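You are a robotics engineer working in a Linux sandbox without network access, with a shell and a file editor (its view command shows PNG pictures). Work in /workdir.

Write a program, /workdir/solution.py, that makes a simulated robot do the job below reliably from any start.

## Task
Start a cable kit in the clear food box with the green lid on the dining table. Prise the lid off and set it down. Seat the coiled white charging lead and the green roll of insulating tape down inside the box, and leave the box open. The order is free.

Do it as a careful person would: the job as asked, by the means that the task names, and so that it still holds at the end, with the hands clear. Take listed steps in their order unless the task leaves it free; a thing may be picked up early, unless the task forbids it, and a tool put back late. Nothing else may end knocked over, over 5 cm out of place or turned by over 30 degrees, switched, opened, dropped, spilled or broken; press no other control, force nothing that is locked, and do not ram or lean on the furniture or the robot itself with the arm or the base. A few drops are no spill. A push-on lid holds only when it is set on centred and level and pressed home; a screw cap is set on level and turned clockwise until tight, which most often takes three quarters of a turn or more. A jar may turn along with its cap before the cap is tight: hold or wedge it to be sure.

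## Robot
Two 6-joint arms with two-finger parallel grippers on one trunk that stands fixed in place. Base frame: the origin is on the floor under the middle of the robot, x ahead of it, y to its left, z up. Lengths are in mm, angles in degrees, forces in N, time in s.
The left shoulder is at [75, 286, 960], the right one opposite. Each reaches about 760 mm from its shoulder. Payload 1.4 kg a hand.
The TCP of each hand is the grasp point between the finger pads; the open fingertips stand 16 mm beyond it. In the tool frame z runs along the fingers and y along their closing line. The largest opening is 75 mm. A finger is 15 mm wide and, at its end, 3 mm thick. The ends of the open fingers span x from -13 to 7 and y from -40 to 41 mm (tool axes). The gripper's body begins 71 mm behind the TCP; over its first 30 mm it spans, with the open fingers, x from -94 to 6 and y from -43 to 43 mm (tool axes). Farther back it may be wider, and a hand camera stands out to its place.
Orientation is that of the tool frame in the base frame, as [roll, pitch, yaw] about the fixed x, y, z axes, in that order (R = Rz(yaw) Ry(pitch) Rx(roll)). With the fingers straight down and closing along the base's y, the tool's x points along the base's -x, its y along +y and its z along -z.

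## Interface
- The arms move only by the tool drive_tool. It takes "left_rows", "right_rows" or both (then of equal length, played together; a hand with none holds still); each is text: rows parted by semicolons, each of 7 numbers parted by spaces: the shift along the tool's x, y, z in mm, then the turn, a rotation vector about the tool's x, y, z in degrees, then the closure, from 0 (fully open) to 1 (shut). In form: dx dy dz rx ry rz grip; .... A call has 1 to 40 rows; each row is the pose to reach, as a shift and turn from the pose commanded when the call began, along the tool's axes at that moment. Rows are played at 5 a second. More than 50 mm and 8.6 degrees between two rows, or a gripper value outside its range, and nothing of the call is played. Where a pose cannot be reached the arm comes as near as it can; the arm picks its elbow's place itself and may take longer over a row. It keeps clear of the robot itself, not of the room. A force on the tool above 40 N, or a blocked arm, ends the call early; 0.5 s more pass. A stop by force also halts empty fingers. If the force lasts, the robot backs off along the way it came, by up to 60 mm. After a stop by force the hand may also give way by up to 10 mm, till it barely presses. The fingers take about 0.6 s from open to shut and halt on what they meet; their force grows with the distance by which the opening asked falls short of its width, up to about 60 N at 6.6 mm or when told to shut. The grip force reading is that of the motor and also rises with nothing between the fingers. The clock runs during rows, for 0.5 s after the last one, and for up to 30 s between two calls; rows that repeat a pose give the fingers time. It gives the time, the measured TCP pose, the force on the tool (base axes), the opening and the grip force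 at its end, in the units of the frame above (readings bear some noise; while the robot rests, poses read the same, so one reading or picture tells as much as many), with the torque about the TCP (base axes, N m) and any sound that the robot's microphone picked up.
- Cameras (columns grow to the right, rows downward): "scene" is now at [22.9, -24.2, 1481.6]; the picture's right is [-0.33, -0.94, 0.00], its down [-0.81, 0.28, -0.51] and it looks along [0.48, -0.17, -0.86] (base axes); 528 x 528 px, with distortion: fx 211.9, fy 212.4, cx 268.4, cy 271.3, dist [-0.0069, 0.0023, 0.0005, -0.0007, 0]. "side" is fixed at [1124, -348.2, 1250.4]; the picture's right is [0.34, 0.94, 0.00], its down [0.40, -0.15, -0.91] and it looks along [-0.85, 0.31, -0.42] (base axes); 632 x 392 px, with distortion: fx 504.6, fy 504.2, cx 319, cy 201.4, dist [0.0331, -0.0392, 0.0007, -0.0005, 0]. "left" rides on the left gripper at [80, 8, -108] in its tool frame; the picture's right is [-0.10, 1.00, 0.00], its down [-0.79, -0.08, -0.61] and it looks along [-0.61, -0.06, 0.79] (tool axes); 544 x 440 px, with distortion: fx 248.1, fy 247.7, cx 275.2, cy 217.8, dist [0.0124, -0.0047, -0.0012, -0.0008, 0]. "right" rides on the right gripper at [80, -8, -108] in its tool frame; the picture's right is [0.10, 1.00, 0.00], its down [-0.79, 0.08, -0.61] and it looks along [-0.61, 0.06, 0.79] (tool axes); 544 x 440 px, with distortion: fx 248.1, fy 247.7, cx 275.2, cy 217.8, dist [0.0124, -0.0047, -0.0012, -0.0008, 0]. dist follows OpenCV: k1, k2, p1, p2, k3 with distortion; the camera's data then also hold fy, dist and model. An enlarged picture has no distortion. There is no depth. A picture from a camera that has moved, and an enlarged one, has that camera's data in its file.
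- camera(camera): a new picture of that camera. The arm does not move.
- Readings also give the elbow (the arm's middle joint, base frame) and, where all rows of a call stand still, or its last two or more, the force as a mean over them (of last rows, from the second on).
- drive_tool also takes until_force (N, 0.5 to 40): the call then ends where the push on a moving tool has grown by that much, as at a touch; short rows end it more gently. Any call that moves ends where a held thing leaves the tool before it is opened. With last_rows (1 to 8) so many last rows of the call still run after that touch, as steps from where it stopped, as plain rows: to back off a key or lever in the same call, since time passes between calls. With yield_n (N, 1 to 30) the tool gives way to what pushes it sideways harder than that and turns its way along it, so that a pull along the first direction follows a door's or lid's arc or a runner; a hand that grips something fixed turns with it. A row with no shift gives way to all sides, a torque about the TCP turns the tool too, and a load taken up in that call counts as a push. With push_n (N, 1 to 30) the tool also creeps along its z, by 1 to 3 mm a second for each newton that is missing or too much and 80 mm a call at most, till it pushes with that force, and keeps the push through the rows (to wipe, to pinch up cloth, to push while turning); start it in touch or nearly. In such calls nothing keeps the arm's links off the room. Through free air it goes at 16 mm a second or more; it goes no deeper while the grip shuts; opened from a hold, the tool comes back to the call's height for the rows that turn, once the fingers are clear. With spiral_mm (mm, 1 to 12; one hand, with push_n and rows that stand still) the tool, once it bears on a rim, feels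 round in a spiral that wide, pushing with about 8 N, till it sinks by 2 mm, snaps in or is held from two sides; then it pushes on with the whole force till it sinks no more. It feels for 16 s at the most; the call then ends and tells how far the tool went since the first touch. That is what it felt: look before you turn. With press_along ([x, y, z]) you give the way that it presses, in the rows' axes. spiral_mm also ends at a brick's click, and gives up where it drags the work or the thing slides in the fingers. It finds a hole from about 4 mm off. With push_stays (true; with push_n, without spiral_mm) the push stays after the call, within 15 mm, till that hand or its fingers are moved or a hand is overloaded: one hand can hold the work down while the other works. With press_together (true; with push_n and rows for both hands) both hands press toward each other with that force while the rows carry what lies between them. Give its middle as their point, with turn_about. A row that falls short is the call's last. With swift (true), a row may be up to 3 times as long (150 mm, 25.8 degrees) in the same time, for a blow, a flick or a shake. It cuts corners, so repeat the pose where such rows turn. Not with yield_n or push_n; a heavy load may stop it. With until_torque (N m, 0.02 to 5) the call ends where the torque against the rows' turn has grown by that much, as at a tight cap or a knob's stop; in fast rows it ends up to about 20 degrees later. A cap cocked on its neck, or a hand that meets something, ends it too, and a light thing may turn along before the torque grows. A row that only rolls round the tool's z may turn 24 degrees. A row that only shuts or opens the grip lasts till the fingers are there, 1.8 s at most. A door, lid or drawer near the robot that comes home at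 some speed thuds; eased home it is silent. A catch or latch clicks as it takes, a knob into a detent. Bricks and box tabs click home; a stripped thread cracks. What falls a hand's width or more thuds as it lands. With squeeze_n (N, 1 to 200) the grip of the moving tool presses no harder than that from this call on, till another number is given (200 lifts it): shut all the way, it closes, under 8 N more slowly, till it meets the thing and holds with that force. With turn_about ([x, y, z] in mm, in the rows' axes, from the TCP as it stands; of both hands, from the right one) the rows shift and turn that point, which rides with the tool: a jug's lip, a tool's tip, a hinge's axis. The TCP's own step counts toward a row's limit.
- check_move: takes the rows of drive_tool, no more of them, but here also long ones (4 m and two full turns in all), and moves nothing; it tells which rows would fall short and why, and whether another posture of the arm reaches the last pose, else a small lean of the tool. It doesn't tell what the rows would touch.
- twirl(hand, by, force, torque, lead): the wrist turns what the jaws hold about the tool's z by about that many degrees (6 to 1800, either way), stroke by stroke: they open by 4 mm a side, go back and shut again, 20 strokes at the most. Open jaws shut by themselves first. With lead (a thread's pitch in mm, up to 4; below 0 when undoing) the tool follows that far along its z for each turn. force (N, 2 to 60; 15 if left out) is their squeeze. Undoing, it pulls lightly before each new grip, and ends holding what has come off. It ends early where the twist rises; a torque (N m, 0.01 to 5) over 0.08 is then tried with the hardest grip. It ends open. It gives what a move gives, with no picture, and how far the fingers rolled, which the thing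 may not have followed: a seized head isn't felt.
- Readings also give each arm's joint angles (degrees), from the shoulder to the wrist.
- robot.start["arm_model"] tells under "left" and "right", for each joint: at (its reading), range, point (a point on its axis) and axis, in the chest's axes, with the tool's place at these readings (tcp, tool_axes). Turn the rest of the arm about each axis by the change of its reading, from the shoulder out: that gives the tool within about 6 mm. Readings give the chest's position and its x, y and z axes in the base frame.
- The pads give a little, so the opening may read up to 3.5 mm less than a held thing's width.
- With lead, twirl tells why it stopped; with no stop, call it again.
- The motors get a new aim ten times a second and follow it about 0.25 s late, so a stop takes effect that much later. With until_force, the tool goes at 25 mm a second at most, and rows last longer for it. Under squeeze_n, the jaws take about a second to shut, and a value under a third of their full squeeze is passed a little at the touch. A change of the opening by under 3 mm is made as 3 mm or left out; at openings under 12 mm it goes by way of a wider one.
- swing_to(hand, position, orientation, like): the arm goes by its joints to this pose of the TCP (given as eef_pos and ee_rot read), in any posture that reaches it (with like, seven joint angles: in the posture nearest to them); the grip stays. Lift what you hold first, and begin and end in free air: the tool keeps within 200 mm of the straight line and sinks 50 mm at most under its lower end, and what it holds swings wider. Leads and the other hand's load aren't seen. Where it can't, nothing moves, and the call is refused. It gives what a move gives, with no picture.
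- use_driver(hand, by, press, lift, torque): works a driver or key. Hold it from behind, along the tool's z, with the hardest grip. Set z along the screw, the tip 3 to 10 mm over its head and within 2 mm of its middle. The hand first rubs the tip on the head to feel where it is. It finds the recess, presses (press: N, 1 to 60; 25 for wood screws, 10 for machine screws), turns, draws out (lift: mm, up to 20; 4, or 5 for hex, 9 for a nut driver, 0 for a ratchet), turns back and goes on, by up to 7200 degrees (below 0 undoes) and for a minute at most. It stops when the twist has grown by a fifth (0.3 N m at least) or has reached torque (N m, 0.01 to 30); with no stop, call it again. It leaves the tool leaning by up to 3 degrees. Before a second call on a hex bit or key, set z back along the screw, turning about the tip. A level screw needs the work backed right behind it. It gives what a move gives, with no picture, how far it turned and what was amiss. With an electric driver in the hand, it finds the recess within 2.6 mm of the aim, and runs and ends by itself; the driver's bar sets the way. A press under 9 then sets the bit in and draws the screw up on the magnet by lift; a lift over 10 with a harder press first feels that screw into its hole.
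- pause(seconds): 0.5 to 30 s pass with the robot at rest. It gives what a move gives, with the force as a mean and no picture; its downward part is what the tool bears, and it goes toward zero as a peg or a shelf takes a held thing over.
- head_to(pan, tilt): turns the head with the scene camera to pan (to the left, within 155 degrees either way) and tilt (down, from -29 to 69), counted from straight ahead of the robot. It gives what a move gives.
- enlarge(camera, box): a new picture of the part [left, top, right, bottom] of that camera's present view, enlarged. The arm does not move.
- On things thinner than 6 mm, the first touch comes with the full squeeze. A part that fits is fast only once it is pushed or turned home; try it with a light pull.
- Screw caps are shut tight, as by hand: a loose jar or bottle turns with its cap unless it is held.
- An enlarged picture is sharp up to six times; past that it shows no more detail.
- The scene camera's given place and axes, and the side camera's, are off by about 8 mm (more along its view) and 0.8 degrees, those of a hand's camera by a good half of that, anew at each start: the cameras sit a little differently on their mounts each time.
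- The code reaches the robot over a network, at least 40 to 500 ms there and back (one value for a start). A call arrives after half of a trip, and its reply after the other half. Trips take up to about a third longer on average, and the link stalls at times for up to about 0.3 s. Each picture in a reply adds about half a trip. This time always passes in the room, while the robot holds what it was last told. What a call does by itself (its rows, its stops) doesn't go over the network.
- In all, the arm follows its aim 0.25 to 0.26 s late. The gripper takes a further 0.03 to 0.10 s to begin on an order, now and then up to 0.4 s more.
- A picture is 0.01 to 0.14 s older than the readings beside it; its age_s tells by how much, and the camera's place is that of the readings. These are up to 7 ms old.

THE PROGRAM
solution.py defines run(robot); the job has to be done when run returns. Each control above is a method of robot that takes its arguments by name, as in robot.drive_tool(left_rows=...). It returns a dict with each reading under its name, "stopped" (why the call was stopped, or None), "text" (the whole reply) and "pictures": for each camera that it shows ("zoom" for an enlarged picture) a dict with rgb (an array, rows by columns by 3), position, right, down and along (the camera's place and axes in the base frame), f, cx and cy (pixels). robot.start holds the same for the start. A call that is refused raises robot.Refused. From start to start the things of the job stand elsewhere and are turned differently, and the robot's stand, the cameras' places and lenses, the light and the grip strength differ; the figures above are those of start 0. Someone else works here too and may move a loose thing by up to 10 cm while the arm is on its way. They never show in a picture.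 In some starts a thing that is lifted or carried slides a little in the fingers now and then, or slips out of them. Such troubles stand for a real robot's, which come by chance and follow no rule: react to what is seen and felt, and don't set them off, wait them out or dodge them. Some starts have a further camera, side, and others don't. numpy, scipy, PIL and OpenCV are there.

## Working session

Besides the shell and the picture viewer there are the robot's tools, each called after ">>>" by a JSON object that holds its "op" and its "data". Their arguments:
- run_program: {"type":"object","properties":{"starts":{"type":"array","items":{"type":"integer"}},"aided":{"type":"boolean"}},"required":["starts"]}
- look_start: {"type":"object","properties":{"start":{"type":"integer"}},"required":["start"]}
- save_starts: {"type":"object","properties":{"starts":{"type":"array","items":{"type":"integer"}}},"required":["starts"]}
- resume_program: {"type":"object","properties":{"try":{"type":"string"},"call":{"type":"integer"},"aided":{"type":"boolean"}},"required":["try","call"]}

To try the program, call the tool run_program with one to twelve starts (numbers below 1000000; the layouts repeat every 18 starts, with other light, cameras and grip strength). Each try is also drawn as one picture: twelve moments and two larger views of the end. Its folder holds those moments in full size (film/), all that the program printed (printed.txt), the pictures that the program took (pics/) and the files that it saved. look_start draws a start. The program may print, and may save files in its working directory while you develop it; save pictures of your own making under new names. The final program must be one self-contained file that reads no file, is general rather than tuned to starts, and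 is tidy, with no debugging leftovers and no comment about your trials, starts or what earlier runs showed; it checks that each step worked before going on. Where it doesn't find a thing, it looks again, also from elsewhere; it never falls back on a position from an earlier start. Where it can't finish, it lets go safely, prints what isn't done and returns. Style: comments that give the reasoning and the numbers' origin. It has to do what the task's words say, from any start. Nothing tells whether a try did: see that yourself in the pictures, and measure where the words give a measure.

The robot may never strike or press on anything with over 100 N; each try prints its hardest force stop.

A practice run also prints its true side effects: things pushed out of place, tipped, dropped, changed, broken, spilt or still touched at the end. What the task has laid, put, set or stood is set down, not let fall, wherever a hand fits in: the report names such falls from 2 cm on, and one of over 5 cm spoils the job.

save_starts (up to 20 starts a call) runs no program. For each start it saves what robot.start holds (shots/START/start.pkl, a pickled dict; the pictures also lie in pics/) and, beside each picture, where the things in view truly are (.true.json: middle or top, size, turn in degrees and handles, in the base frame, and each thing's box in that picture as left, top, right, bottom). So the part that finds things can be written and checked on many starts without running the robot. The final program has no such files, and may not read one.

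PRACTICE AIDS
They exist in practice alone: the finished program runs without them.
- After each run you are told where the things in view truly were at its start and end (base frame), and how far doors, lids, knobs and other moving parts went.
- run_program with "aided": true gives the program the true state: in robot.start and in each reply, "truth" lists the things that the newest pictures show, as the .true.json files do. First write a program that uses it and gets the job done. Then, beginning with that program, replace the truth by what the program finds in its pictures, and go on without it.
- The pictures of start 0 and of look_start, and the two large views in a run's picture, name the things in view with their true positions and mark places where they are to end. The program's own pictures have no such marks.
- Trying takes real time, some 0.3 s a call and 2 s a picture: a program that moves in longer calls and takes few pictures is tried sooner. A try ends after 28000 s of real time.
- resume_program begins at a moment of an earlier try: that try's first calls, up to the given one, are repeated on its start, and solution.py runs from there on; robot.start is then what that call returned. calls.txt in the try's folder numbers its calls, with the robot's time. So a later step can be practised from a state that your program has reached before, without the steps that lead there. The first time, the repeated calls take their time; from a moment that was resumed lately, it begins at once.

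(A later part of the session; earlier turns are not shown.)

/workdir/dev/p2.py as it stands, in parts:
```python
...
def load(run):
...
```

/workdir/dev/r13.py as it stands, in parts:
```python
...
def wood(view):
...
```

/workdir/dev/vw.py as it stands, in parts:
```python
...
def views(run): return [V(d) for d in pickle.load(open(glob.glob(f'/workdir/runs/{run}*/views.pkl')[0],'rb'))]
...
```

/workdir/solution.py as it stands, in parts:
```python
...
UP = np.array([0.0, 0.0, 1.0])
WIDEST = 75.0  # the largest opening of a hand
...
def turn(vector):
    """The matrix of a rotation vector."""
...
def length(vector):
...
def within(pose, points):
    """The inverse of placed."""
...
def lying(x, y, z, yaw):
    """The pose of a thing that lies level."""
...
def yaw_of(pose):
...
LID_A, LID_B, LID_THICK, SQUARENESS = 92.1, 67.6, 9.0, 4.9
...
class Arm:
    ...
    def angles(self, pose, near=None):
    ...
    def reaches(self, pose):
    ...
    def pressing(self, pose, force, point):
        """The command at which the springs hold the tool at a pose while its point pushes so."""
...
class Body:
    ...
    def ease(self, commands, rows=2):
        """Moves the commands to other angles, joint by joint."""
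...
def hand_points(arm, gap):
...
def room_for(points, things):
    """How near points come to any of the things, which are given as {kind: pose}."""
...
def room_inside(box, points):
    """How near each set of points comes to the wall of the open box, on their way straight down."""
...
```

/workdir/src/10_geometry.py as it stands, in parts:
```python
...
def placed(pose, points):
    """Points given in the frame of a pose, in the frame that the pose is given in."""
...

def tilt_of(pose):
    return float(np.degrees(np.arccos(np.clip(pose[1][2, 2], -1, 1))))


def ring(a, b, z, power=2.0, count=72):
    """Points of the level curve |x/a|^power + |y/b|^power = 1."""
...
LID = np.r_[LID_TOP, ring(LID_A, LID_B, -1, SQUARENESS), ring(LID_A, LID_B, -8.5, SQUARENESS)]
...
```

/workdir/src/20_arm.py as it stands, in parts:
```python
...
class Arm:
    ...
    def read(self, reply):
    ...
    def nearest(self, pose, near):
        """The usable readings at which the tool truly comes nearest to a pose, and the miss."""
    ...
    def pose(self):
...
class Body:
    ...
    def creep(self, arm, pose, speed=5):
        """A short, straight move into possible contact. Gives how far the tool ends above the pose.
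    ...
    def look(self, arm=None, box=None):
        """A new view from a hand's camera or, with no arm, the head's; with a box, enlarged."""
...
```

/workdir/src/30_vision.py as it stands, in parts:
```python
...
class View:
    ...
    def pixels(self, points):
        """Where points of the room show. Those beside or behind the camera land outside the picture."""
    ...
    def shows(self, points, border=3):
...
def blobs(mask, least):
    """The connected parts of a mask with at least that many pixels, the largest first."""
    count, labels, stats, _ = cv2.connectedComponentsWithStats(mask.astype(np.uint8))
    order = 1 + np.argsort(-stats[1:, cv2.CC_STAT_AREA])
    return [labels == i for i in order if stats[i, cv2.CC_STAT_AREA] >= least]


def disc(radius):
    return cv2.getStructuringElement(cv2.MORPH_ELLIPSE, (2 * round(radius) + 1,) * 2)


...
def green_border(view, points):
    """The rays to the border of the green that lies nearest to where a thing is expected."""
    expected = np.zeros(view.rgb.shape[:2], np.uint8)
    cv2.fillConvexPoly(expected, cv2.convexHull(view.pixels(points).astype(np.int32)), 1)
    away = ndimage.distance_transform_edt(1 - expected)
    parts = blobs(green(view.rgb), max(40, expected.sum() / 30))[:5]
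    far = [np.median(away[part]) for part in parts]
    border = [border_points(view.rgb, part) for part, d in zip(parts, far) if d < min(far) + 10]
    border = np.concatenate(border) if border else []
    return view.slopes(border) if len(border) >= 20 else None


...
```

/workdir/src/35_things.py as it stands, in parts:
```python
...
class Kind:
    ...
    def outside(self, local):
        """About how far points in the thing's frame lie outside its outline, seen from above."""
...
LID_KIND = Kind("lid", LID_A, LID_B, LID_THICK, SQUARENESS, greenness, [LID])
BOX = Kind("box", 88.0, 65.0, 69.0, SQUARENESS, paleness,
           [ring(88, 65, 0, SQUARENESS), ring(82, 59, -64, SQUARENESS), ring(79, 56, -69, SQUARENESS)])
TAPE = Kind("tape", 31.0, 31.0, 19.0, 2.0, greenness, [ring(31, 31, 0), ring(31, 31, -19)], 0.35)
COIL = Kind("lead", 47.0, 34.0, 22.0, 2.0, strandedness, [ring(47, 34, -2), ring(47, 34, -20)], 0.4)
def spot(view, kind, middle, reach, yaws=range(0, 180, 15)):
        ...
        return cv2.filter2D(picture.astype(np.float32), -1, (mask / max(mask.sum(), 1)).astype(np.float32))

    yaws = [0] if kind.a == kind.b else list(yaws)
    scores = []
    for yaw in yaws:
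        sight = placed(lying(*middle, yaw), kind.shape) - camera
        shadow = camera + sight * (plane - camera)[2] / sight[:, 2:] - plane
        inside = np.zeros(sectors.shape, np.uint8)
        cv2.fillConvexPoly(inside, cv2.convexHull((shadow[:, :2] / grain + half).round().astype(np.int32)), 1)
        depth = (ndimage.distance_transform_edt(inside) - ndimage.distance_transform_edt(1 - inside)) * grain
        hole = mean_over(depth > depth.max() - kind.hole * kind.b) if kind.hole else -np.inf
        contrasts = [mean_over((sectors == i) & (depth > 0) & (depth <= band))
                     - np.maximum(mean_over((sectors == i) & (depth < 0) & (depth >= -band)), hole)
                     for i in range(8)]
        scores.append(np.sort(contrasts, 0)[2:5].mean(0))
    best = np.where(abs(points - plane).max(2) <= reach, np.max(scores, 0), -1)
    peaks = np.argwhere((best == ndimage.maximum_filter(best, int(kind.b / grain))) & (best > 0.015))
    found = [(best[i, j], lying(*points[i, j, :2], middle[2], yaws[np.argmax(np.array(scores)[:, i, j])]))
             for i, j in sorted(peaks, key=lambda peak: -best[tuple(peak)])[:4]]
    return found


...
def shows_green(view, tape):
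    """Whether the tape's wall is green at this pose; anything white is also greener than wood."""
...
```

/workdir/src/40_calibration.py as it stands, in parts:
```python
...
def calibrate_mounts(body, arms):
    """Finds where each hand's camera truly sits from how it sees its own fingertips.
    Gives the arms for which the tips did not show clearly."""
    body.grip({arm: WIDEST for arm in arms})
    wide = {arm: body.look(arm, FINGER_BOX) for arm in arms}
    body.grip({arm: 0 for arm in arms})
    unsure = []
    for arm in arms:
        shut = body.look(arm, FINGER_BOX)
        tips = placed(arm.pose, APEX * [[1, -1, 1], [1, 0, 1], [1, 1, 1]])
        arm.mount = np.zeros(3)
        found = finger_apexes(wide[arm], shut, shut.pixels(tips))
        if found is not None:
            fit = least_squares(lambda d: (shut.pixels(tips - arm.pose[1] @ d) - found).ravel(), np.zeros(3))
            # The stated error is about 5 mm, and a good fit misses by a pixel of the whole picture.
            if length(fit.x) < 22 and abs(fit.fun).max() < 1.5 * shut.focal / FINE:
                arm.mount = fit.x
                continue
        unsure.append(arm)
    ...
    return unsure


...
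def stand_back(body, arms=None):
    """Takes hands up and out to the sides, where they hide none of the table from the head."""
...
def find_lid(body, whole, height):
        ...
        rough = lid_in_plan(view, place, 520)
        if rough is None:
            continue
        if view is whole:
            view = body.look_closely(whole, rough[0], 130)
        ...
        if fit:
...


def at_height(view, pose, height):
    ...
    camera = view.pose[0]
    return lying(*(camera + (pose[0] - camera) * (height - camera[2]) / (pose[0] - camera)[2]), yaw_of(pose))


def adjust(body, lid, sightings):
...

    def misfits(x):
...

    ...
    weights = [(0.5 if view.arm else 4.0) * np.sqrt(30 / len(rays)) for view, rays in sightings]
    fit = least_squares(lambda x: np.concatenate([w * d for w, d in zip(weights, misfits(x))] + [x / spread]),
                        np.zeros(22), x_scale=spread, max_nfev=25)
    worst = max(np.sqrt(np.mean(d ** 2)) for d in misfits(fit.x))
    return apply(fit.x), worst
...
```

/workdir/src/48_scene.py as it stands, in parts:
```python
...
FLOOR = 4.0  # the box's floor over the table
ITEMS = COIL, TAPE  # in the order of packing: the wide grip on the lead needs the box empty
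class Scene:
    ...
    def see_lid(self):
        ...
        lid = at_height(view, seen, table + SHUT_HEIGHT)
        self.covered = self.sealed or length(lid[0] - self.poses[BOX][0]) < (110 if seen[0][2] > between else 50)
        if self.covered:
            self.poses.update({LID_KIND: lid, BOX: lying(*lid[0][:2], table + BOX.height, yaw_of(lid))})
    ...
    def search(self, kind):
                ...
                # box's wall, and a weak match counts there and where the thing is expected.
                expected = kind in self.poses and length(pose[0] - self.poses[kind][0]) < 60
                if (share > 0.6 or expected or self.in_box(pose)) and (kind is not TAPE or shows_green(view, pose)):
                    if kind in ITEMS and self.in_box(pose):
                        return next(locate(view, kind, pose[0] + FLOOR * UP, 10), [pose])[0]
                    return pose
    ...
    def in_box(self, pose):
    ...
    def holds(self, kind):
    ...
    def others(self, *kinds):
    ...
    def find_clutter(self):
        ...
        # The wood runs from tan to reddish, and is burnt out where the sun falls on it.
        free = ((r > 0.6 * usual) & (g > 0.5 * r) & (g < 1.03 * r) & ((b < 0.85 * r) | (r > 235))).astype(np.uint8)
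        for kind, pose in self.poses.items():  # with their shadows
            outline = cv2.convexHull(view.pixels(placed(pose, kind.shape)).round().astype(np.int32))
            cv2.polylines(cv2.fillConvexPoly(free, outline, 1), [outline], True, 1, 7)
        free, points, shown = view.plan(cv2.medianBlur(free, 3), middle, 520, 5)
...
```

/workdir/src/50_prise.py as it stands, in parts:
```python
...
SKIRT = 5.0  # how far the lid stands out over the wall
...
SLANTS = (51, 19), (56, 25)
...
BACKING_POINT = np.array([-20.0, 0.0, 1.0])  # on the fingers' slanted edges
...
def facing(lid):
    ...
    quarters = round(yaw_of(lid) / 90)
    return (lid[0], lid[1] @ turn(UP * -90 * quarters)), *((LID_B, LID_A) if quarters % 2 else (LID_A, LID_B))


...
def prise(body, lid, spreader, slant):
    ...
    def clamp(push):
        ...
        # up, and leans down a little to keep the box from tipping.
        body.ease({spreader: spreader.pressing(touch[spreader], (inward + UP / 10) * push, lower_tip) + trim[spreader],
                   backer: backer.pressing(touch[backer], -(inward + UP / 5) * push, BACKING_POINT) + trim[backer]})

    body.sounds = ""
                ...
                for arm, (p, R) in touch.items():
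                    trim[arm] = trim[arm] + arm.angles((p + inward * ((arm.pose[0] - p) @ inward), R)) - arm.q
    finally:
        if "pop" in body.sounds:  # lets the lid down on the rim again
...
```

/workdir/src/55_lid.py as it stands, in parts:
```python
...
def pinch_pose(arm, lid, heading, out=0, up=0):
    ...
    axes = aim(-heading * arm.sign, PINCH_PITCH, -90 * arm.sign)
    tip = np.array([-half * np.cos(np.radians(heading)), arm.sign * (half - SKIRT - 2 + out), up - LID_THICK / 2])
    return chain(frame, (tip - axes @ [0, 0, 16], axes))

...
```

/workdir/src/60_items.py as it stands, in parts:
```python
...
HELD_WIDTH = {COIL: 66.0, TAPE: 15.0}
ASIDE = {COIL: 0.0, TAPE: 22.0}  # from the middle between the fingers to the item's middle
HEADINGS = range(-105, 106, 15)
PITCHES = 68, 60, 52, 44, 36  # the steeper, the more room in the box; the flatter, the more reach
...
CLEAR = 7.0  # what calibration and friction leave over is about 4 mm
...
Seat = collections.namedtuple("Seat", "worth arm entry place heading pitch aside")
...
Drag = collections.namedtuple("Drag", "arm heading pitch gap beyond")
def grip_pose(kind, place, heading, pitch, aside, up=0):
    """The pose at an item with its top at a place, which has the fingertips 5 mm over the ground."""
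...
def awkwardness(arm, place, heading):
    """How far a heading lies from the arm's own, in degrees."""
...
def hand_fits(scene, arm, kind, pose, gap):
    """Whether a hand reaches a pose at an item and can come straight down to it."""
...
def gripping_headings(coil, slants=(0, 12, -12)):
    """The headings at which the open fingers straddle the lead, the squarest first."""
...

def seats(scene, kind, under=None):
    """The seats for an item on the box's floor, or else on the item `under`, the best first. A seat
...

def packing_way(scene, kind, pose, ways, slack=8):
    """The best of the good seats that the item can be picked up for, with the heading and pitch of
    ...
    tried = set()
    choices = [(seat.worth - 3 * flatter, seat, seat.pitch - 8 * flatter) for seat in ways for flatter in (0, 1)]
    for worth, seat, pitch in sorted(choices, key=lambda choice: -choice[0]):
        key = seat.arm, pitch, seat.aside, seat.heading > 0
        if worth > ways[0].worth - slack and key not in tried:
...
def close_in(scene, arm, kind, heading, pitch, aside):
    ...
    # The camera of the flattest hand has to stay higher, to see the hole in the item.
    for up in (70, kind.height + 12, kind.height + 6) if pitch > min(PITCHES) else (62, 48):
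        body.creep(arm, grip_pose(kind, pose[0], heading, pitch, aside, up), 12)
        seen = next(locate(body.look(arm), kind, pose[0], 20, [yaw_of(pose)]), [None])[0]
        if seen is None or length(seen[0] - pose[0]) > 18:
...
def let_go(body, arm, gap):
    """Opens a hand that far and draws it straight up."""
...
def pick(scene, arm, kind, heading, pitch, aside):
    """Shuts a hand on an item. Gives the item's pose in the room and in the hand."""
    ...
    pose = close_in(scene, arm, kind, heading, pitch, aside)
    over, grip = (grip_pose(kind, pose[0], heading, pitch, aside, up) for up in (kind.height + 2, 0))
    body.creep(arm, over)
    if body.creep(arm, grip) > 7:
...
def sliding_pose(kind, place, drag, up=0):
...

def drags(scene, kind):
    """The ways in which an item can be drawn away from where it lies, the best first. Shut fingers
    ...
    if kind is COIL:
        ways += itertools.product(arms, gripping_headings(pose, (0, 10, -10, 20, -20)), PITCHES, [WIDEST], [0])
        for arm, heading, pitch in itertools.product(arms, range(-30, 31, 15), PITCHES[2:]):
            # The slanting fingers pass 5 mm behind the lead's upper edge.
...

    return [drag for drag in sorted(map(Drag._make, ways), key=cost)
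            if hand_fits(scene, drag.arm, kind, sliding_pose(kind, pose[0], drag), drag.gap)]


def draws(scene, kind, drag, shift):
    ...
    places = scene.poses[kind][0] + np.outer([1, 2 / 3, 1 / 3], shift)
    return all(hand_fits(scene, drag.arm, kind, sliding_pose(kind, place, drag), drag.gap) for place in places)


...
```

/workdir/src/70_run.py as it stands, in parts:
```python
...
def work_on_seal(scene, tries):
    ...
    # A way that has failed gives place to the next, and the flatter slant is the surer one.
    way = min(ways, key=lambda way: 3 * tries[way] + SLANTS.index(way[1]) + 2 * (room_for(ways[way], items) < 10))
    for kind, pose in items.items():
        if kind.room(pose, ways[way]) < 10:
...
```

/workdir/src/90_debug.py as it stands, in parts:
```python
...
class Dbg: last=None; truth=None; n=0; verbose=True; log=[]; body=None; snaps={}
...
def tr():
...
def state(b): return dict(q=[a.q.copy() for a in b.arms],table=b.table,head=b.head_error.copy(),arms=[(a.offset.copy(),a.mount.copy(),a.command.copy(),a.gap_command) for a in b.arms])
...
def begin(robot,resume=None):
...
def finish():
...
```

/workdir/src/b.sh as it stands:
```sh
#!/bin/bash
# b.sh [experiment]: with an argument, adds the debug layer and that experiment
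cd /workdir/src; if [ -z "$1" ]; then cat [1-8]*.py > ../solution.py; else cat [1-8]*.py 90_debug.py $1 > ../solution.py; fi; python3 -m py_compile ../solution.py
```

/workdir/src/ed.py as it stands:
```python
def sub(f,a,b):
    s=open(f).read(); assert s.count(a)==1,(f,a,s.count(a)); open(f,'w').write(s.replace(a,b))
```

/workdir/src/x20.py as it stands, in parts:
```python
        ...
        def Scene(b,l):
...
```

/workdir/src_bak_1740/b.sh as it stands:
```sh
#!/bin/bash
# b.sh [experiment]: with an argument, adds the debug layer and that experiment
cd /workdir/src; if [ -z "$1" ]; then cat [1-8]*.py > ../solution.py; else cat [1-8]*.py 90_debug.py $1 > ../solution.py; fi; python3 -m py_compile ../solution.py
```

```bash
cd /workdir/src; python3 - <<'EOF'
from ed import sub
sub('60_items.py','''    for up in (70, kind.height + 12, kind.height + 6) if pitch > min(PITCHES) else (62, 48):
        body.creep(arm, grip_pose(kind, pose[0], heading, pitch, aside, up), 12)
''','''    for up, speed in ((72, 12), (48, 8), (35, 5))[:2 if pitch == min(PITCHES) else 3]:
        body.creep(arm, grip_pose(kind, pose[0], heading, pitch, aside, up), speed)
''')
sub('60_items.py','''    over, grip = (grip_pose(kind, pose[0], heading, pitch, aside, up) for up in (kind.height + 2, 0))
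''','''    # The way down to just over the item takes up the joints' friction, which would pull the fingers aside.
    over, grip = (grip_pose(kind, pose[0], heading, pitch, aside, up) for up in (kind.height, 0))
''')
sub('40_calibration.py','''        if rough is None:
            continue
''','''        if rough is None or not view.shows(placed(rough, LID)).all():
            continue
''')
EOF
cat > x33.py <<'EOF'
RES=('074_start5',165)
_fe=fit_edges
def fit_edges(view,kind,guess,spread,reach=10):
    p,s=_fe(view,kind,guess,spread,reach); Dbg.fits.append((view.n,kind.name,guess,p,s)); return p,s
Dbg.fits=[]
def run(robot):
    body=begin(robot,RES); Dbg.verbose=None
    st=pickle.load(open(f'/workdir/runs/{RES[0]}/scenes.pkl','rb'))[0][RES[1]]
    sc=Scene(body,st['poses']['lid']); sc.poses={k:st['poses'][k.name] for k in (LID_KIND,BOX,COIL,TAPE)}; sc.sealed=sc.covered=False; sc.nearest=st['nearest']
    try:
        for pitch in (60,52,60,60,52):
            try: pick(sc,body.right,COIL,113,pitch,0); print(pitch,body.right.gap,tr())
            except Trouble as e: print(e)
            let_go(body,body.right,75); stand_back(body,[body.right]); sc.whole=body.look(); sc.poses[COIL]=sc.search(COIL)
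    finally: finish(); pickle.dump(({},Dbg.fits),open('scenes.pkl','wb'))
EOF
./b.sh x33.py
```

```text
(no output)
```

>>> {"op": "resume_program", "data": {"try": "074_start5", "call": 165, "aided": true}}

```text
start 5: the program crashed; ended at 364 s after 55 calls; force stops 1, the hardest at 40 N; side effects: none; picture: runs/075_start5/film.png
truly, at the start (base frame, mm): food box middle [530.0, 50.0, 795.0], turned 0.0 degrees; coiled charging lead middle [512.0, -82.0, 771.0], turned 33.0 degrees; insulating tape middle [505.0, 199.0, 769.0], turned 36.0 degrees; lid middle [530.0, 50.0, 828.0], turned 0.0 degrees
truly, at the end (base frame, mm): food box middle [533.0, 45.0, 795.0], turned 6.0 degrees; coiled charging lead middle [571.0, -161.0, 771.0], turned 26.0 degrees; food box top [533.0, 45.0, 764.0], turned 6.0 degrees; insulating tape middle [531.0, 197.0, 769.0], turned 39.0 degrees; salt mill top middle [853.0, -44.0, 881.0], turned to 0.0 degrees (shut 0.0, open 360.0); lid middle [664.0, 86.0, 805.0], turned 13.0 degrees; salt mill middle [853.0, -44.0, 810.0], turned -90.0 degrees; wallet flap middle [922.0, -155.0, 780.0], turned to -0.0 degrees (shut 0.0, open 175.0); mill tray middle [898.0, -38.0, 767.0], turned -82.0 degrees; wallet middle [922.0, -155.0, 766.0], turned -86.0 degrees; pepper mill top middle [942.0, -32.0, 881.0], turned to 0.0 degrees (shut 0.0, open 360.0); lid middle [903.0, 68.0, 886.0], turned -30.0 degrees; pepper mill middle [942.0, -32.0, 810.0], turned -90.0 degrees; chilli sauce bottle middle [903.0, 68.0, 829.0], turned -30.0 degrees; lid middle [958.0, 86.0, 911.0], turned -50.0 degrees; lid middle [902.0, 153.0, 921.0], turned -40.0 degrees
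truly, parts that move: salt mill top turns from 0 (shut) to 360 (open) degrees: 0 at the start, 0 to 0 on the way, 0 at the end; pepper mill top turns from 0 (shut) to 360 (open) degrees: 0 at the start, 0 to 0 on the way, 0 at the end; wallet flap turns from 0 (shut) to 175 (open) degrees: -0 at the start, -0 to -0 on the way, -0 at the end
box [533, 45, 795] y6 t0 | coil [512, -82, 771] y33 t0 | tape [531, 197, 769] y39 t0
60 65.9 
the lead is not where it was seen
a finger came down on the lead
[220] r [ 612.3 -161.9  913.5] F[11  1  1] g75 stopped in row 5 (right hand): the force on the tool passed its limit at 40 N (the readings are from after the stop); the commanded pose is now the measured one  
Traceback (most recent call last):
  File "solution.py", line 1728, in run
    let_go(body,body.right,75); stand_back(body,[body.right]); sc.whole=body.look(); sc.poses[COIL]=sc.search(COIL)
                                ~~~~~~~~~~^^^^^^^^^^^^^^^^^^^
  File "solution.py", line 751, in stand_back
    body.go(low)
    ~~~~~~~^^^^^
  File "solution.py", line 296, in go
    self.drive(paths, hold=3 if speed >= 15 else 1)  # a soft arm needs time to come to rest
    ~~~~~~~~~~^^^^^^^^^^^^^^^^^^^^^^^^^^^^^^^^^^^^^
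  File "solution.py", line 290, in drive
    raise Trouble("an arm met something on its way")
<run_path>.Trouble: an arm met something on its way
```

```bash
cd /workdir; python3 dev/q5.py '075*'
```

```text
5_start5 r h 113 p60 dy 12 +1.5@36 -1.7@20 +1.3@24 +4.9@13 -0.6@1 -0.1@0
5_start5 r h  75 p58 dy 42 +21.1@34 +33.9@31 +26.3@20 +26.3@20 +42.8@38 +32.5@47 +88.1@118 +96.9@132
```

```bash
cd /workdir; cat > dev/q6.py <<'EOF'
exec(open('/workdir/dev/r11.py').read().split("if __name__")[0])
import os
np.set_printoptions(precision=2,suppress=True)
for d in sorted(sum([glob.glob('/workdir/runs/'+a) for a in sys.argv[1:]],[])):
    st0,snaps=pickle.load(open(f'{d}/state.pkl','rb')); L=pickle.load(open(d+'/views.pkl','rb'))
    rows=[]
    for v in L:
        if v['tag']=='close_in':
            side=int(v['side']=='right')
            for n in range(v['n']-3,v['n']+3):
                if n in snaps and n-1 in snaps:
                    q=snaps[n]['q'][side]; q0=snaps[n-1]['q'][side]; c=snaps[n]['arms'][side][2]; c0=snaps[n-1]['arms'][side][2]
                    if abs(c-c0).max()<8: rows.append((q-q0,c-q,side))
    o=[]
    for j in range(6):
        p=[e[j] for dq,e,s in rows if dq[j]>0.25]; m=[e[j] for dq,e,s in rows if dq[j]<-0.25]
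        o.append(' '.join(f'{np.median(x):+.2f}~{np.std(x):.2f}' if x else '    -     ' for x in (p,m)))
    print(os.path.basename(d)[9:],' | '.join(o))
EOF
python3 dev/q6.py '06[47]*' '070*' '074*'
```

```text
43     -      -0.13~0.00 | +0.87~0.14     -      | +0.15~0.21     -      |     -      -0.25~0.11 | -0.02~0.00 -0.09~0.03 |     -      -0.12~0.00
44     -          -      | +0.69~0.71 -0.69~0.50 | +0.35~0.66 -0.09~0.00 | -0.11~0.23 -0.31~0.44 | +0.18~0.07     -      | +0.18~0.00     -     
45     -      -0.22~0.03 | +0.61~0.63 -0.85~0.26 | +0.17~0.84 -0.28~1.64 | +0.78~0.41 -0.20~0.74 | +0.17~0.13 -0.23~0.00 | +0.14~0.03 -0.12~0.07
46 +0.14~0.04 -0.26~0.02 | +0.66~0.10     -      | +0.35~0.31     -      |     -      -0.35~0.30 | +0.09~0.00 -0.06~0.12 | +0.16~0.00 +0.01~0.04
47     -      -0.16~0.03 | +0.57~0.55     -      | +0.33~0.19     -      | -0.13~0.00 -0.43~0.33 | +0.11~0.00 -0.17~0.15 | +0.44~0.00 -0.34~0.07
48     -          -      | +0.74~0.39 -0.48~0.00 | +0.31~0.31 +1.05~0.26 | -0.93~0.28 -0.26~0.22 | +0.40~0.15 +0.08~0.00 | +0.17~0.00 -0.03~0.00
41     -          -      |     -          -      | +0.28~0.00     -      |     -      -0.24~0.00 |     -          -      | +0.17~0.00     -     
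49     -      +0.12~0.00 | +0.60~0.24 -1.17~0.03 | +0.40~0.14 +0.47~0.67 | -0.38~0.49 -0.49~0.11 | +0.31~0.00 -0.30~0.00 | +0.28~0.00 +0.04~0.24
50     -      -0.23~0.00 | +0.56~0.13     -      | -0.01~0.36     -      |     -      -0.03~0.36 | +0.03~0.00 -0.05~0.00 |     -      -0.01~0.15
51 +0.06~0.00 -0.20~0.00 | +0.39~0.79     -      | -0.08~0.88 +0.12~1.72 | -0.17~1.01 -0.06~0.44 | +0.35~0.03 -0.38~0.05 | +0.07~0.00 -0.21~0.00
52 +0.27~0.00 -0.24~0.05 | +0.46~0.57 -0.82~0.33 | -0.81~0.73 -0.22~0.56 | +0.08~0.38 +0.14~0.36 | +0.26~0.13 -0.07~0.02 | +0.03~0.09 -0.21~0.14
53 +0.31~0.00 -0.07~0.10 | +0.96~0.27 -1.05~0.55 | +0.19~0.60 -0.34~0.62 | +0.13~0.39 -0.12~0.71 | -0.04~0.20 -0.18~0.14 | +0.23~0.13 -0.22~0.12
41     -          -      | +0.62~0.10 -1.09~0.12 | +0.33~0.11 +0.00~0.51 | +0.09~0.37 -0.28~0.17 |     -      -0.03~0.12 | +0.09~0.00 -0.24~0.17
53 +0.38~0.11 -0.08~0.00 | +0.57~0.50     -      | -0.16~0.92 +0.24~0.90 | -0.28~0.57 -0.08~0.58 | +0.26~0.08 -0.10~0.06 | +0.09~0.00 -0.20~0.22
54     -      -0.27~0.00 | +0.58~0.16     -      | +0.56~0.29 -0.16~0.00 | +0.04~0.00 -0.27~0.29 | +0.08~0.00 -0.02~0.00 | +0.08~0.00 -0.39~0.08
55     -      -0.36~0.00 | +0.59~0.13 -0.63~0.00 | -0.07~0.32 -0.19~0.06 |     -      -0.02~0.25 | +0.16~0.00 -0.17~0.00 | +0.19~0.13 -0.19~0.16
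56 +0.06~0.00     -      | +0.63~0.11     -      | -0.20~0.27 -0.03~0.35 | -0.17~0.00 -0.03~0.41 |     -          -      | +0.28~0.00 -0.43~0.00
71     -          -      | +0.63~0.57 -1.03~0.00 | +0.01~1.14 +0.10~1.49 | -0.12~0.83 -0.15~0.67 | +0.15~0.01 -0.06~0.00 | +0.13~0.10 -0.18~0.03
3 +0.11~0.04 -0.18~0.07 | +0.57~0.64 -1.15~0.19 | +0.38~0.81 +0.34~1.36 | -0.62~0.00 -0.62~0.51 | +0.05~0.04 -0.23~0.09 | +0.24~0.09 -0.24~0.07
4     -          -      | -1.62~0.00 -2.62~0.00 | +1.67~0.23 +2.20~0.00 | -1.05~0.00 -0.89~0.29 | +0.34~0.00     -      |     -      -0.15~0.00
5 +0.18~0.11 -0.28~0.00 | +0.61~0.31 -1.02~0.17 | +0.40~0.29 +0.30~0.07 | -0.24~0.23 -0.31~0.23 | +0.08~0.09 -0.23~0.04 | +0.29~0.12 -0.34~0.18
6 +0.22~0.04     -      | +0.41~0.42     -      | +0.13~0.68 -0.59~0.91 | +0.47~0.05 -0.31~0.48 | +0.34~0.00 -0.21~0.20 | +0.32~0.10 -0.13~0.04
```

```bash
cd /workdir/src; python3 - <<'EOF'
from ed import sub
sub('60_items.py','''    for up, speed in ((72, 12), (48, 8), (35, 5))[:2 if pitch == min(PITCHES) else 3]:
        body.creep(arm, grip_pose(kind, pose[0], heading, pitch, aside, up), speed)
''','''    for up in (70, kind.height + 12, kind.height + 6) if pitch > min(PITCHES) else (62, 48):
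        body.creep(arm, grip_pose(kind, pose[0], heading, pitch, aside, up), 12)
''')
sub('60_items.py','''    # The way down to just over the item takes up the joints' friction, which would pull the fingers aside.
    over, grip = (grip_pose(kind, pose[0], heading, pitch, aside, up) for up in (kind.height, 0))
''','''    over, grip = (grip_pose(kind, pose[0], heading, pitch, aside, up) for up in (kind.height + 2, 0))
''')
sub('48_scene.py','''        self.covered = self.sealed or length(lid[0] - self.poses[BOX][0]) < (110 if seen[0][2] > between else 50)
''','''        if not self.sealed:
            self.covered &= length(lid[0] - self.poses[BOX][0]) < (110 if seen[0][2] > between else 50)
''')
EOF
./b.sh; awk 'length>108 {print FILENAME": "FNR": "length}' [1-8]*.py; wc ../solution.py; which pyflakes pycodestyle flake8 ruff; python3 -c "import pyflakes" ; python3 -c "import pycodestyle"; for f in [1-8]*.py; do echo $f $(tail -c 3 $f | xxd -p); done
```

```text
35_things.py: 58: 110
35_things.py: 59: 109
40_calibration.py: 46: 109
40_calibration.py: 104: 109
40_calibration.py: 122: 110
48_scene.py: 61: 116
48_scene.py: 102: 115
50_prise.py: 24: 110
50_prise.py: 104: 119
50_prise.py: 105: 116
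50_prise.py: 116: 110
55_lid.py: 15: 114
60_items.py: 82: 120
60_items.py: 91: 112
60_items.py: 97: 122
60_items.py: 98: 110
60_items.py: 106: 113
60_items.py: 226: 111
60_items.py: 248: 111
70_run.py: 15: 114
 1628 10869 80864 ../solution.py
10_geometry.py
20_arm.py
30_vision.py
35_things.py
40_calibration.py
45_room.py
48_scene.py
50_prise.py
55_lid.py
60_items.py
70_run.pywhich: no pyflakes in (/usr/local/sbin:/usr/local/bin:/usr/sbin:/usr/bin:/sbin:/bin)
which: no pycodestyle in (/usr/local/sbin:/usr/local/bin:/usr/sbin:/usr/bin:/sbin:/bin)
which: no flake8 in (/usr/local/sbin:/usr/local/bin:/usr/sbin:/usr/bin:/sbin:/bin)
which: no ruff in (/usr/local/sbin:/usr/local/bin:/usr/sbin:/usr/bin:/sbin:/bin)
Traceback (most recent call last):
  File "<string>", line 1, in <module>
    import pyflakes
ModuleNotFoundError: No module named 'pyflakes'
Traceback (most recent call last):
  File "<string>", line 1, in <module>
    import pycodestyle
ModuleNotFoundError: No module named 'pycodestyle'
bash: xxd: command not found
bash: xxd: command not found
bash: xxd: command not found
bash: xxd: command not found
bash: xxd: command not found
bash: xxd: command not found
bash: xxd: command not found
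bash: xxd: command not found
bash: xxd: command not found
bash: xxd: command not found
bash: xxd: command not found
```

```bash
cd /workdir/src; python3 - <<'EOF'
from ed import sub
sub('35_things.py','''        cv2.fillConvexPoly(inside, cv2.convexHull((shadow[:, :2] / grain + half).round().astype(np.int32)), 1)
        depth = (ndimage.distance_transform_edt(inside) - ndimage.distance_transform_edt(1 - inside)) * grain
''','''        cv2.fillConvexPoly(inside, hull_of(shadow[:, :2] / grain + half), 1)
        depth = grain * ndimage.distance_transform_edt(inside)
        depth -= grain * ndimage.distance_transform_edt(1 - inside)
''')
sub('35_things.py','''    found = [(best[i, j], lying(*points[i, j, :2], middle[2], yaws[np.argmax(np.array(scores)[:, i, j])]))
             for i, j in sorted(peaks, key=lambda peak: -best[tuple(peak)])[:4]]
    return found
''','''    return [(best[i, j], lying(*points[i, j, :2], middle[2], yaws[np.argmax(np.array(scores)[:, i, j])]))
            for i, j in sorted(peaks, key=lambda peak: -best[tuple(peak)])[:4]]
''')
sub('30_vision.py','''def disc(radius):''','''def hull_of(pixels):
    return cv2.convexHull(pixels.round().astype(np.int32))


def disc(radius):''')
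sub('30_vision.py','cv2.fillConvexPoly(expected, cv2.convexHull(view.pixels(points).astype(np.int32)), 1)','cv2.fillConvexPoly(expected, hull_of(view.pixels(points)), 1)')
sub('40_calibration.py','''            fit = least_squares(lambda d: (shut.pixels(tips - arm.pose[1] @ d) - found).ravel(), np.zeros(3))
''','''            fit = least_squares(lambda d: (shut.pixels(tips - arm.pose[1] @ d) - found).ravel(), arm.mount)
''')
sub('40_calibration.py','''    return lying(*(camera + (pose[0] - camera) * (height - camera[2]) / (pose[0] - camera)[2]), yaw_of(pose))
''','''    sight = pose[0] - camera
    return lying(*(camera + sight * (height - camera[2]) / sight[2]), yaw_of(pose))
''')
sub('40_calibration.py','''    fit = least_squares(lambda x: np.concatenate([w * d for w, d in zip(weights, misfits(x))] + [x / spread]),
                        np.zeros(22), x_scale=spread, max_nfev=25)
''','''
    def residuals(x):
        return np.concatenate([weight * d for weight, d in zip(weights, misfits(x))] + [x / spread])

    fit = least_squares(residuals, np.zeros(22), x_scale=spread, max_nfev=25)
''')
sub('48_scene.py','''                expected = kind in self.poses and length(pose[0] - self.poses[kind][0]) < 60
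                if (share > 0.6 or expected or self.in_box(pose)) and (kind is not TAPE or shows_green(view, pose)):
''','''                expected = kind in self.poses and length(pose[0] - self.poses[kind][0]) < 60
                convincing = share > 0.6 or expected or self.in_box(pose)
                if convincing and (kind is not TAPE or shows_green(view, pose)):
''')
sub('48_scene.py','''        free = ((r > 0.6 * usual) & (g > 0.5 * r) & (g < 1.03 * r) & ((b < 0.85 * r) | (r > 235))).astype(np.uint8)
        for kind, pose in self.poses.items():  # with their shadows
            outline = cv2.convexHull(view.pixels(placed(pose, kind.shape)).round().astype(np.int32))
''','''        wood = (r > 0.6 * usual) & (g > 0.5 * r) & (g < 1.03 * r) & ((b < 0.85 * r) | (r > 235))
        free = wood.astype(np.uint8)
        for kind, pose in self.poses.items():  # with their shadows
            outline = hull_of(view.pixels(placed(pose, kind.shape)))
''')
sub('50_prise.py','''    return (lid[0], lid[1] @ turn(UP * -90 * quarters)), *((LID_B, LID_A) if quarters % 2 else (LID_A, LID_B))
''','''    a, b = (LID_B, LID_A) if quarters % 2 else (LID_A, LID_B)
    return (lid[0], lid[1] @ turn(UP * -90 * quarters)), a, b
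''')
sub('50_prise.py','''        body.ease({spreader: spreader.pressing(touch[spreader], (inward + UP / 10) * push, lower_tip) + trim[spreader],
                   backer: backer.pressing(touch[backer], -(inward + UP / 5) * push, BACKING_POINT) + trim[backer]})
''','''        pushes = (spreader, inward + UP / 10, lower_tip), (backer, -inward - UP / 5, BACKING_POINT)
        body.ease({arm: arm.pressing(touch[arm], way * push, point) + trim[arm]
                   for arm, way, point in pushes})
''')
sub('50_prise.py','''                    trim[arm] = trim[arm] + arm.angles((p + inward * ((arm.pose[0] - p) @ inward), R)) - arm.q
''','''                    give = inward * ((arm.pose[0] - p) @ inward)
                    trim[arm] = trim[arm] + arm.angles((p + give, R)) - arm.q
''')
sub('55_lid.py','''    tip = np.array([-half * np.cos(np.radians(heading)), arm.sign * (half - SKIRT - 2 + out), up - LID_THICK / 2])
''','''    along = -half * np.cos(np.radians(heading))  # so that the fingers point at the lid's middle
    tip = np.array([along, arm.sign * (half - SKIRT - 2 + out), up - LID_THICK / 2])
''')
sub('60_items.py','''    for up in (70, kind.height + 12, kind.height + 6) if pitch > min(PITCHES) else (62, 48):
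''','''    heights = (70, kind.height + 12, kind.height + 6) if pitch > min(PITCHES) else (62, 48)
    for up in heights:
''')
s=open('60_items.py').read()
a=s.index('def seats('); b=s.index('def packing_way(')
s=s[:a]+'''def entry_for(box, place, own, hand):
    """Where an item with the points `own` best passes the rim on its way to a place, together with
    the points `hand`, and the room that it has there."""
    inward = -np.sign(within(box, place)) * list(itertools.product(range(0, 21, 4), (0, 4, 8, 12), [0]))
    entries = (place + inward @ box[1].T)[:, None]
    in_the_rim = (entries + own) * [1, 1, 0] + (box[0][2] - 15) * UP
    room = np.minimum(room_inside(box, in_the_rim), room_inside(box, entries + hand) + 4).clip(max=11)
    best = np.argmax(room - np.linalg.norm(inward, axis=1) / 10)
    return entries[best, 0], room[best]


def seats(scene, kind, under=None):
    """The seats for an item on the box's floor, or else on the item `under`, the best first. A seat
    is worth as much as it leaves room, between the items and for passing the rim."""
    box = scene.poses[BOX]
    other, = set(ITEMS) - {kind}
    beside = {thing: pose for thing, pose in scene.others(kind, BOX).items() if not scene.holds(thing)}
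    top = kind.height + FLOOR - BOX.height + (under.height if under else 0)
    grid = placed(box, [(x, y, top) for x in range(-50, 51, 2) for y in range(-28, 29, 2)])
    corners = sorted(placed(box, list(itertools.product((-48, 48), (-24, 24), [top]))), key=lambda p: p[0])
    releasing_hand = hand_points(scene.body.left, HELD_WIDTH[kind] + 8)

    def gaps(places, own):
        if under:
            return 12 - np.linalg.norm((places - scene.poses[under][0])[:, :2], axis=1)
        if scene.holds(other):
            return other.room(scene.poses[other], places[:, None] + own)
        # The item still to come goes into a near corner, where the arms reach down most steeply.
        return np.max([np.linalg.norm(places[:, None] + own - corner, axis=2).min(1) - other.b
                       for corner in corners[:2]], 0)

    ways = []
    for heading in HEADINGS:
        own = placed(lying(0, 0, 0, heading), kind.shape[::3])
        places = grid[(room_inside(box, grid[:, None] + own) > 0) & (gaps(grid, own) > 2)]
        for pitch, aside in itertools.product(PITCHES if len(places) else (), {ASIDE[kind], -ASIDE[kind]}):
            hand = placed(grip_pose(kind, 0, heading, pitch, aside), releasing_hand)
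            hand = hand[hand[:, 2] + top < 5]  # what goes below the rim
            room = gaps(places, own)
            if scene.holds(other) and not under:
                room = np.minimum(room, gaps(places, hand[hand[:, 2] < 12]))
            room[room_inside(box, places[:, None] + hand) < 0] = 0
            place = places[room.argmax()]
            if room.max() <= 2 or room_for(place + hand, beside) < CLEAR:
                continue
            entry, passing = entry_for(box, place, own, hand)
            for arm in scene.body.arms:
                worth = min(room.max(), 16) + passing + pitch / 8 - awkwardness(arm, place, heading) / 60
                if arm.reaches(grip_pose(kind, place, heading, pitch, aside)):
                    ways.append(Seat(worth, arm, entry, place, heading, pitch, aside))
    return sorted(ways, key=lambda seat: -seat.worth)


'''+s[b:]
open('60_items.py','w').write(s)
sub('60_items.py','''    choices = [(seat.worth - 3 * flatter, seat, seat.pitch - 8 * flatter) for seat in ways for flatter in (0, 1)]
''','''    choices = [(seat.worth - 3 * flatter, seat, seat.pitch - 8 * flatter)
               for seat in ways for flatter in (0, 1)]
''')
sub('60_items.py','''        ways += itertools.product(arms, gripping_headings(pose, (0, 10, -10, 20, -20)), PITCHES, [WIDEST], [0])
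''','''        straddling = gripping_headings(pose, slants=(0, 10, -10, 20, -20))
        ways += itertools.product(arms, straddling, PITCHES, [WIDEST], [0])
''')
sub('60_items.py','''    return all(hand_fits(scene, drag.arm, kind, sliding_pose(kind, place, drag), drag.gap) for place in places)
''','''    return all(drag_fits(scene, kind, drag, place) for place in places)
''')
sub('60_items.py','''    return [drag for drag in sorted(map(Drag._make, ways), key=cost)
            if hand_fits(scene, drag.arm, kind, sliding_pose(kind, pose[0], drag), drag.gap)]
''','''    return sorted((drag for drag in map(Drag._make, ways) if drag_fits(scene, kind, drag, pose[0])), key=cost)
''')
sub('60_items.py','''def drags(scene, kind):''','''def drag_fits(scene, kind, drag, place):
    return hand_fits(scene, drag.arm, kind, sliding_pose(kind, place, drag), drag.gap)


def drags(scene, kind):''')
sub('60_items.py','''    return sorted((drag for drag in map(Drag._make, ways) if drag_fits(scene, kind, drag, pose[0])), key=cost)
''','''    ways = [drag for drag in map(Drag._make, ways) if drag_fits(scene, kind, drag, pose[0])]
    return sorted(ways, key=cost)
''')
sub('70_run.py','''    way = min(ways, key=lambda way: 3 * tries[way] + SLANTS.index(way[1]) + 2 * (room_for(ways[way], items) < 10))
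''','''    cramped = {way: room_for(points, items) < 10 for way, points in ways.items()}
    way = min(ways, key=lambda way: 3 * tries[way] + SLANTS.index(way[1]) + 2 * cramped[way])
''')
import glob
fs=sorted(glob.glob('[1-8]*.py'))
for f in fs:
    t=open(f).read().strip('\n')+'\n'
    open(f,'w').write(t+('' if f==fs[-1] else '\n\n'))
EOF
./b.sh; awk 'length>108 {print FILENAME": "FNR": "length}' [1-8]*.py; python3 - <<'EOF'
import ast,re
s=open('/workdir/solution.py').read(); t=ast.parse(s)
names=[n.name for n in ast.walk(t) if isinstance(n,(ast.FunctionDef,ast.ClassDef))]+[x.id for n in t.body if isinstance(n,ast.Assign) for tg in n.targets for x in ast.walk(tg) if isinstance(x,ast.Name)]
for n in names:
    if len(re.findall(r'\b'+n+r'\b',s))<2: print('unused',n)
for f in ast.walk(t):
    if isinstance(f,ast.FunctionDef):
        st={x.id for x in ast.walk(f) if isinstance(x,ast.Name) and isinstance(x.ctx,ast.Store)}|{a.arg for a in f.args.args}; ld={x.id for x in ast.walk(f) if isinstance(x,ast.Name) and isinstance(x.ctx,ast.Load)}
        if st-ld-{'_','self'}: print(f.name,st-ld)
EOF
cd ..; export OMP_NUM_THREADS=1 OPENBLAS_NUM_THREADS=1; python3 dev/p2.py "0,1,2,3,5,75,108" | cut -c1-250
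```

```text
unused tilt_of
blobs {'_', 'count'}
OK 0 54 box [542. -45.] tape [ 46. 213.] coil [-107. -207.] 155 2s prisel51 lidl90[180. 120.] pack-leadrw35p68 pack-tapelw35p68
OK 1 48 box [540. -52.] tape [ 90. 137.] coil [  14. -154.] 99 2s priser51 lidl90[  0. 240.] pack-leadrw35p68 pack-tapelw34p60
OK 2 54 box [542. -45.] tape [-110.  214.] coil [ -85. -265.] 101 2s slide-tape[71. 71.]lp68g0 prisel51 lidl90[ 80. 200.] pack-leadrw35p68 pack-tapelw35p68
OK 3 53 box [533.   7.] tape [-53. 262.] coil [  12. -280.] 70 2s prisel51 lidl90[120. 180.] pack-leadrw30p52 pack-tapelw35p68
OK 5 52 box [580. -51.] tape [127. 231.] coil [ -88. -310.] 117 9s prisel51 lidr82[  60. -180.] pack-leadrw28p60 slide-tape[-35.   0.]lp44g0 pack-tapelw25p60
FAIL 75 51 box [586. -46.] tape [-69. 236.] coil [ 103. -135.] 156 2s priser51 lidl86[100. 180.] !the lead is out of reach !the lead is out of reach !the lead is out of reach
OK 108 17 box [532.   7.] tape [ 30. 186.] coil [ 141. -232.] 96 10s prisel51 lidl90[180. 120.] slide-lead[-95.   0.]rp44g30 pack-leadrw34p60 pack-tapelw35p68
```

```bash
cd /workdir; python3 - <<'EOF'
from sys import path; path.insert(0,'src')
import os; os.chdir('src')
from ed import sub
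sub('10_geometry.py','''def tilt_of(pose):
    return float(np.degrees(np.arccos(np.clip(pose[1][2, 2], -1, 1))))


''','')
sub('30_vision.py','count, labels, stats, _ = cv2','_, labels, stats, _ = cv2')
os.chdir('..')
exec(open('/workdir/dev/p2.py').read().split("LOG=[]")[0])
sc=load('067_start51'); box=sc.poses[BOX]; sc.covered=False; del sc.poses[LID_KIND]
sc.poses[COIL]=c=lying(*(box[0][:2]+[103,-135]),sc.body.table+22,156); a=sc.body.right
for h in (-24,-14,-4):
    for p in PITCHES:
        g=grip_pose(COIL,c[0],h,p,0); pts=placed(g,hand_points(a,75)); r=np.maximum(BOX.outside(within(box,pts)),within(box,pts)[:,2]); print(h,p,round(r.min()),hand_points(a,75)[r.argmin()],round(a.nearest(g,a.zero)[1],1))
EOF
```

```text
-24 68 15 [  94.    6. -104.] 7.9
-24 60 8 [  94.    6. -104.] 4.7
-24 52 -1 [  94.    6. -132.] 1.5
-24 44 -2 [  94.    6. -132.] 0.0
-24 36 -3 [  94.    6. -132.] 0.0
-14 68 14 [  7.   58.9 -62. ] 7.4
-14 60 9 [  7.   58.9 -62. ] 3.8
-14 52 5 [  7.   58.9 -62. ] 0.2
-14 44 3 [  7.   58.9 -62. ] 0.0
-14 36 1 [  7.   58.9 -62. ] 0.0
-4 68 13 [  7.   58.9 -62. ] 7.0
-4 60 11 [  7.   58.9 -62. ] 3.1
-4 52 9 [  7.   58.9 -62. ] 0.0
-4 44 8 [  7.   58.9 -62. ] 0.0
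-4 36 8 [  7.   58.9 -62. ] 0.0
```

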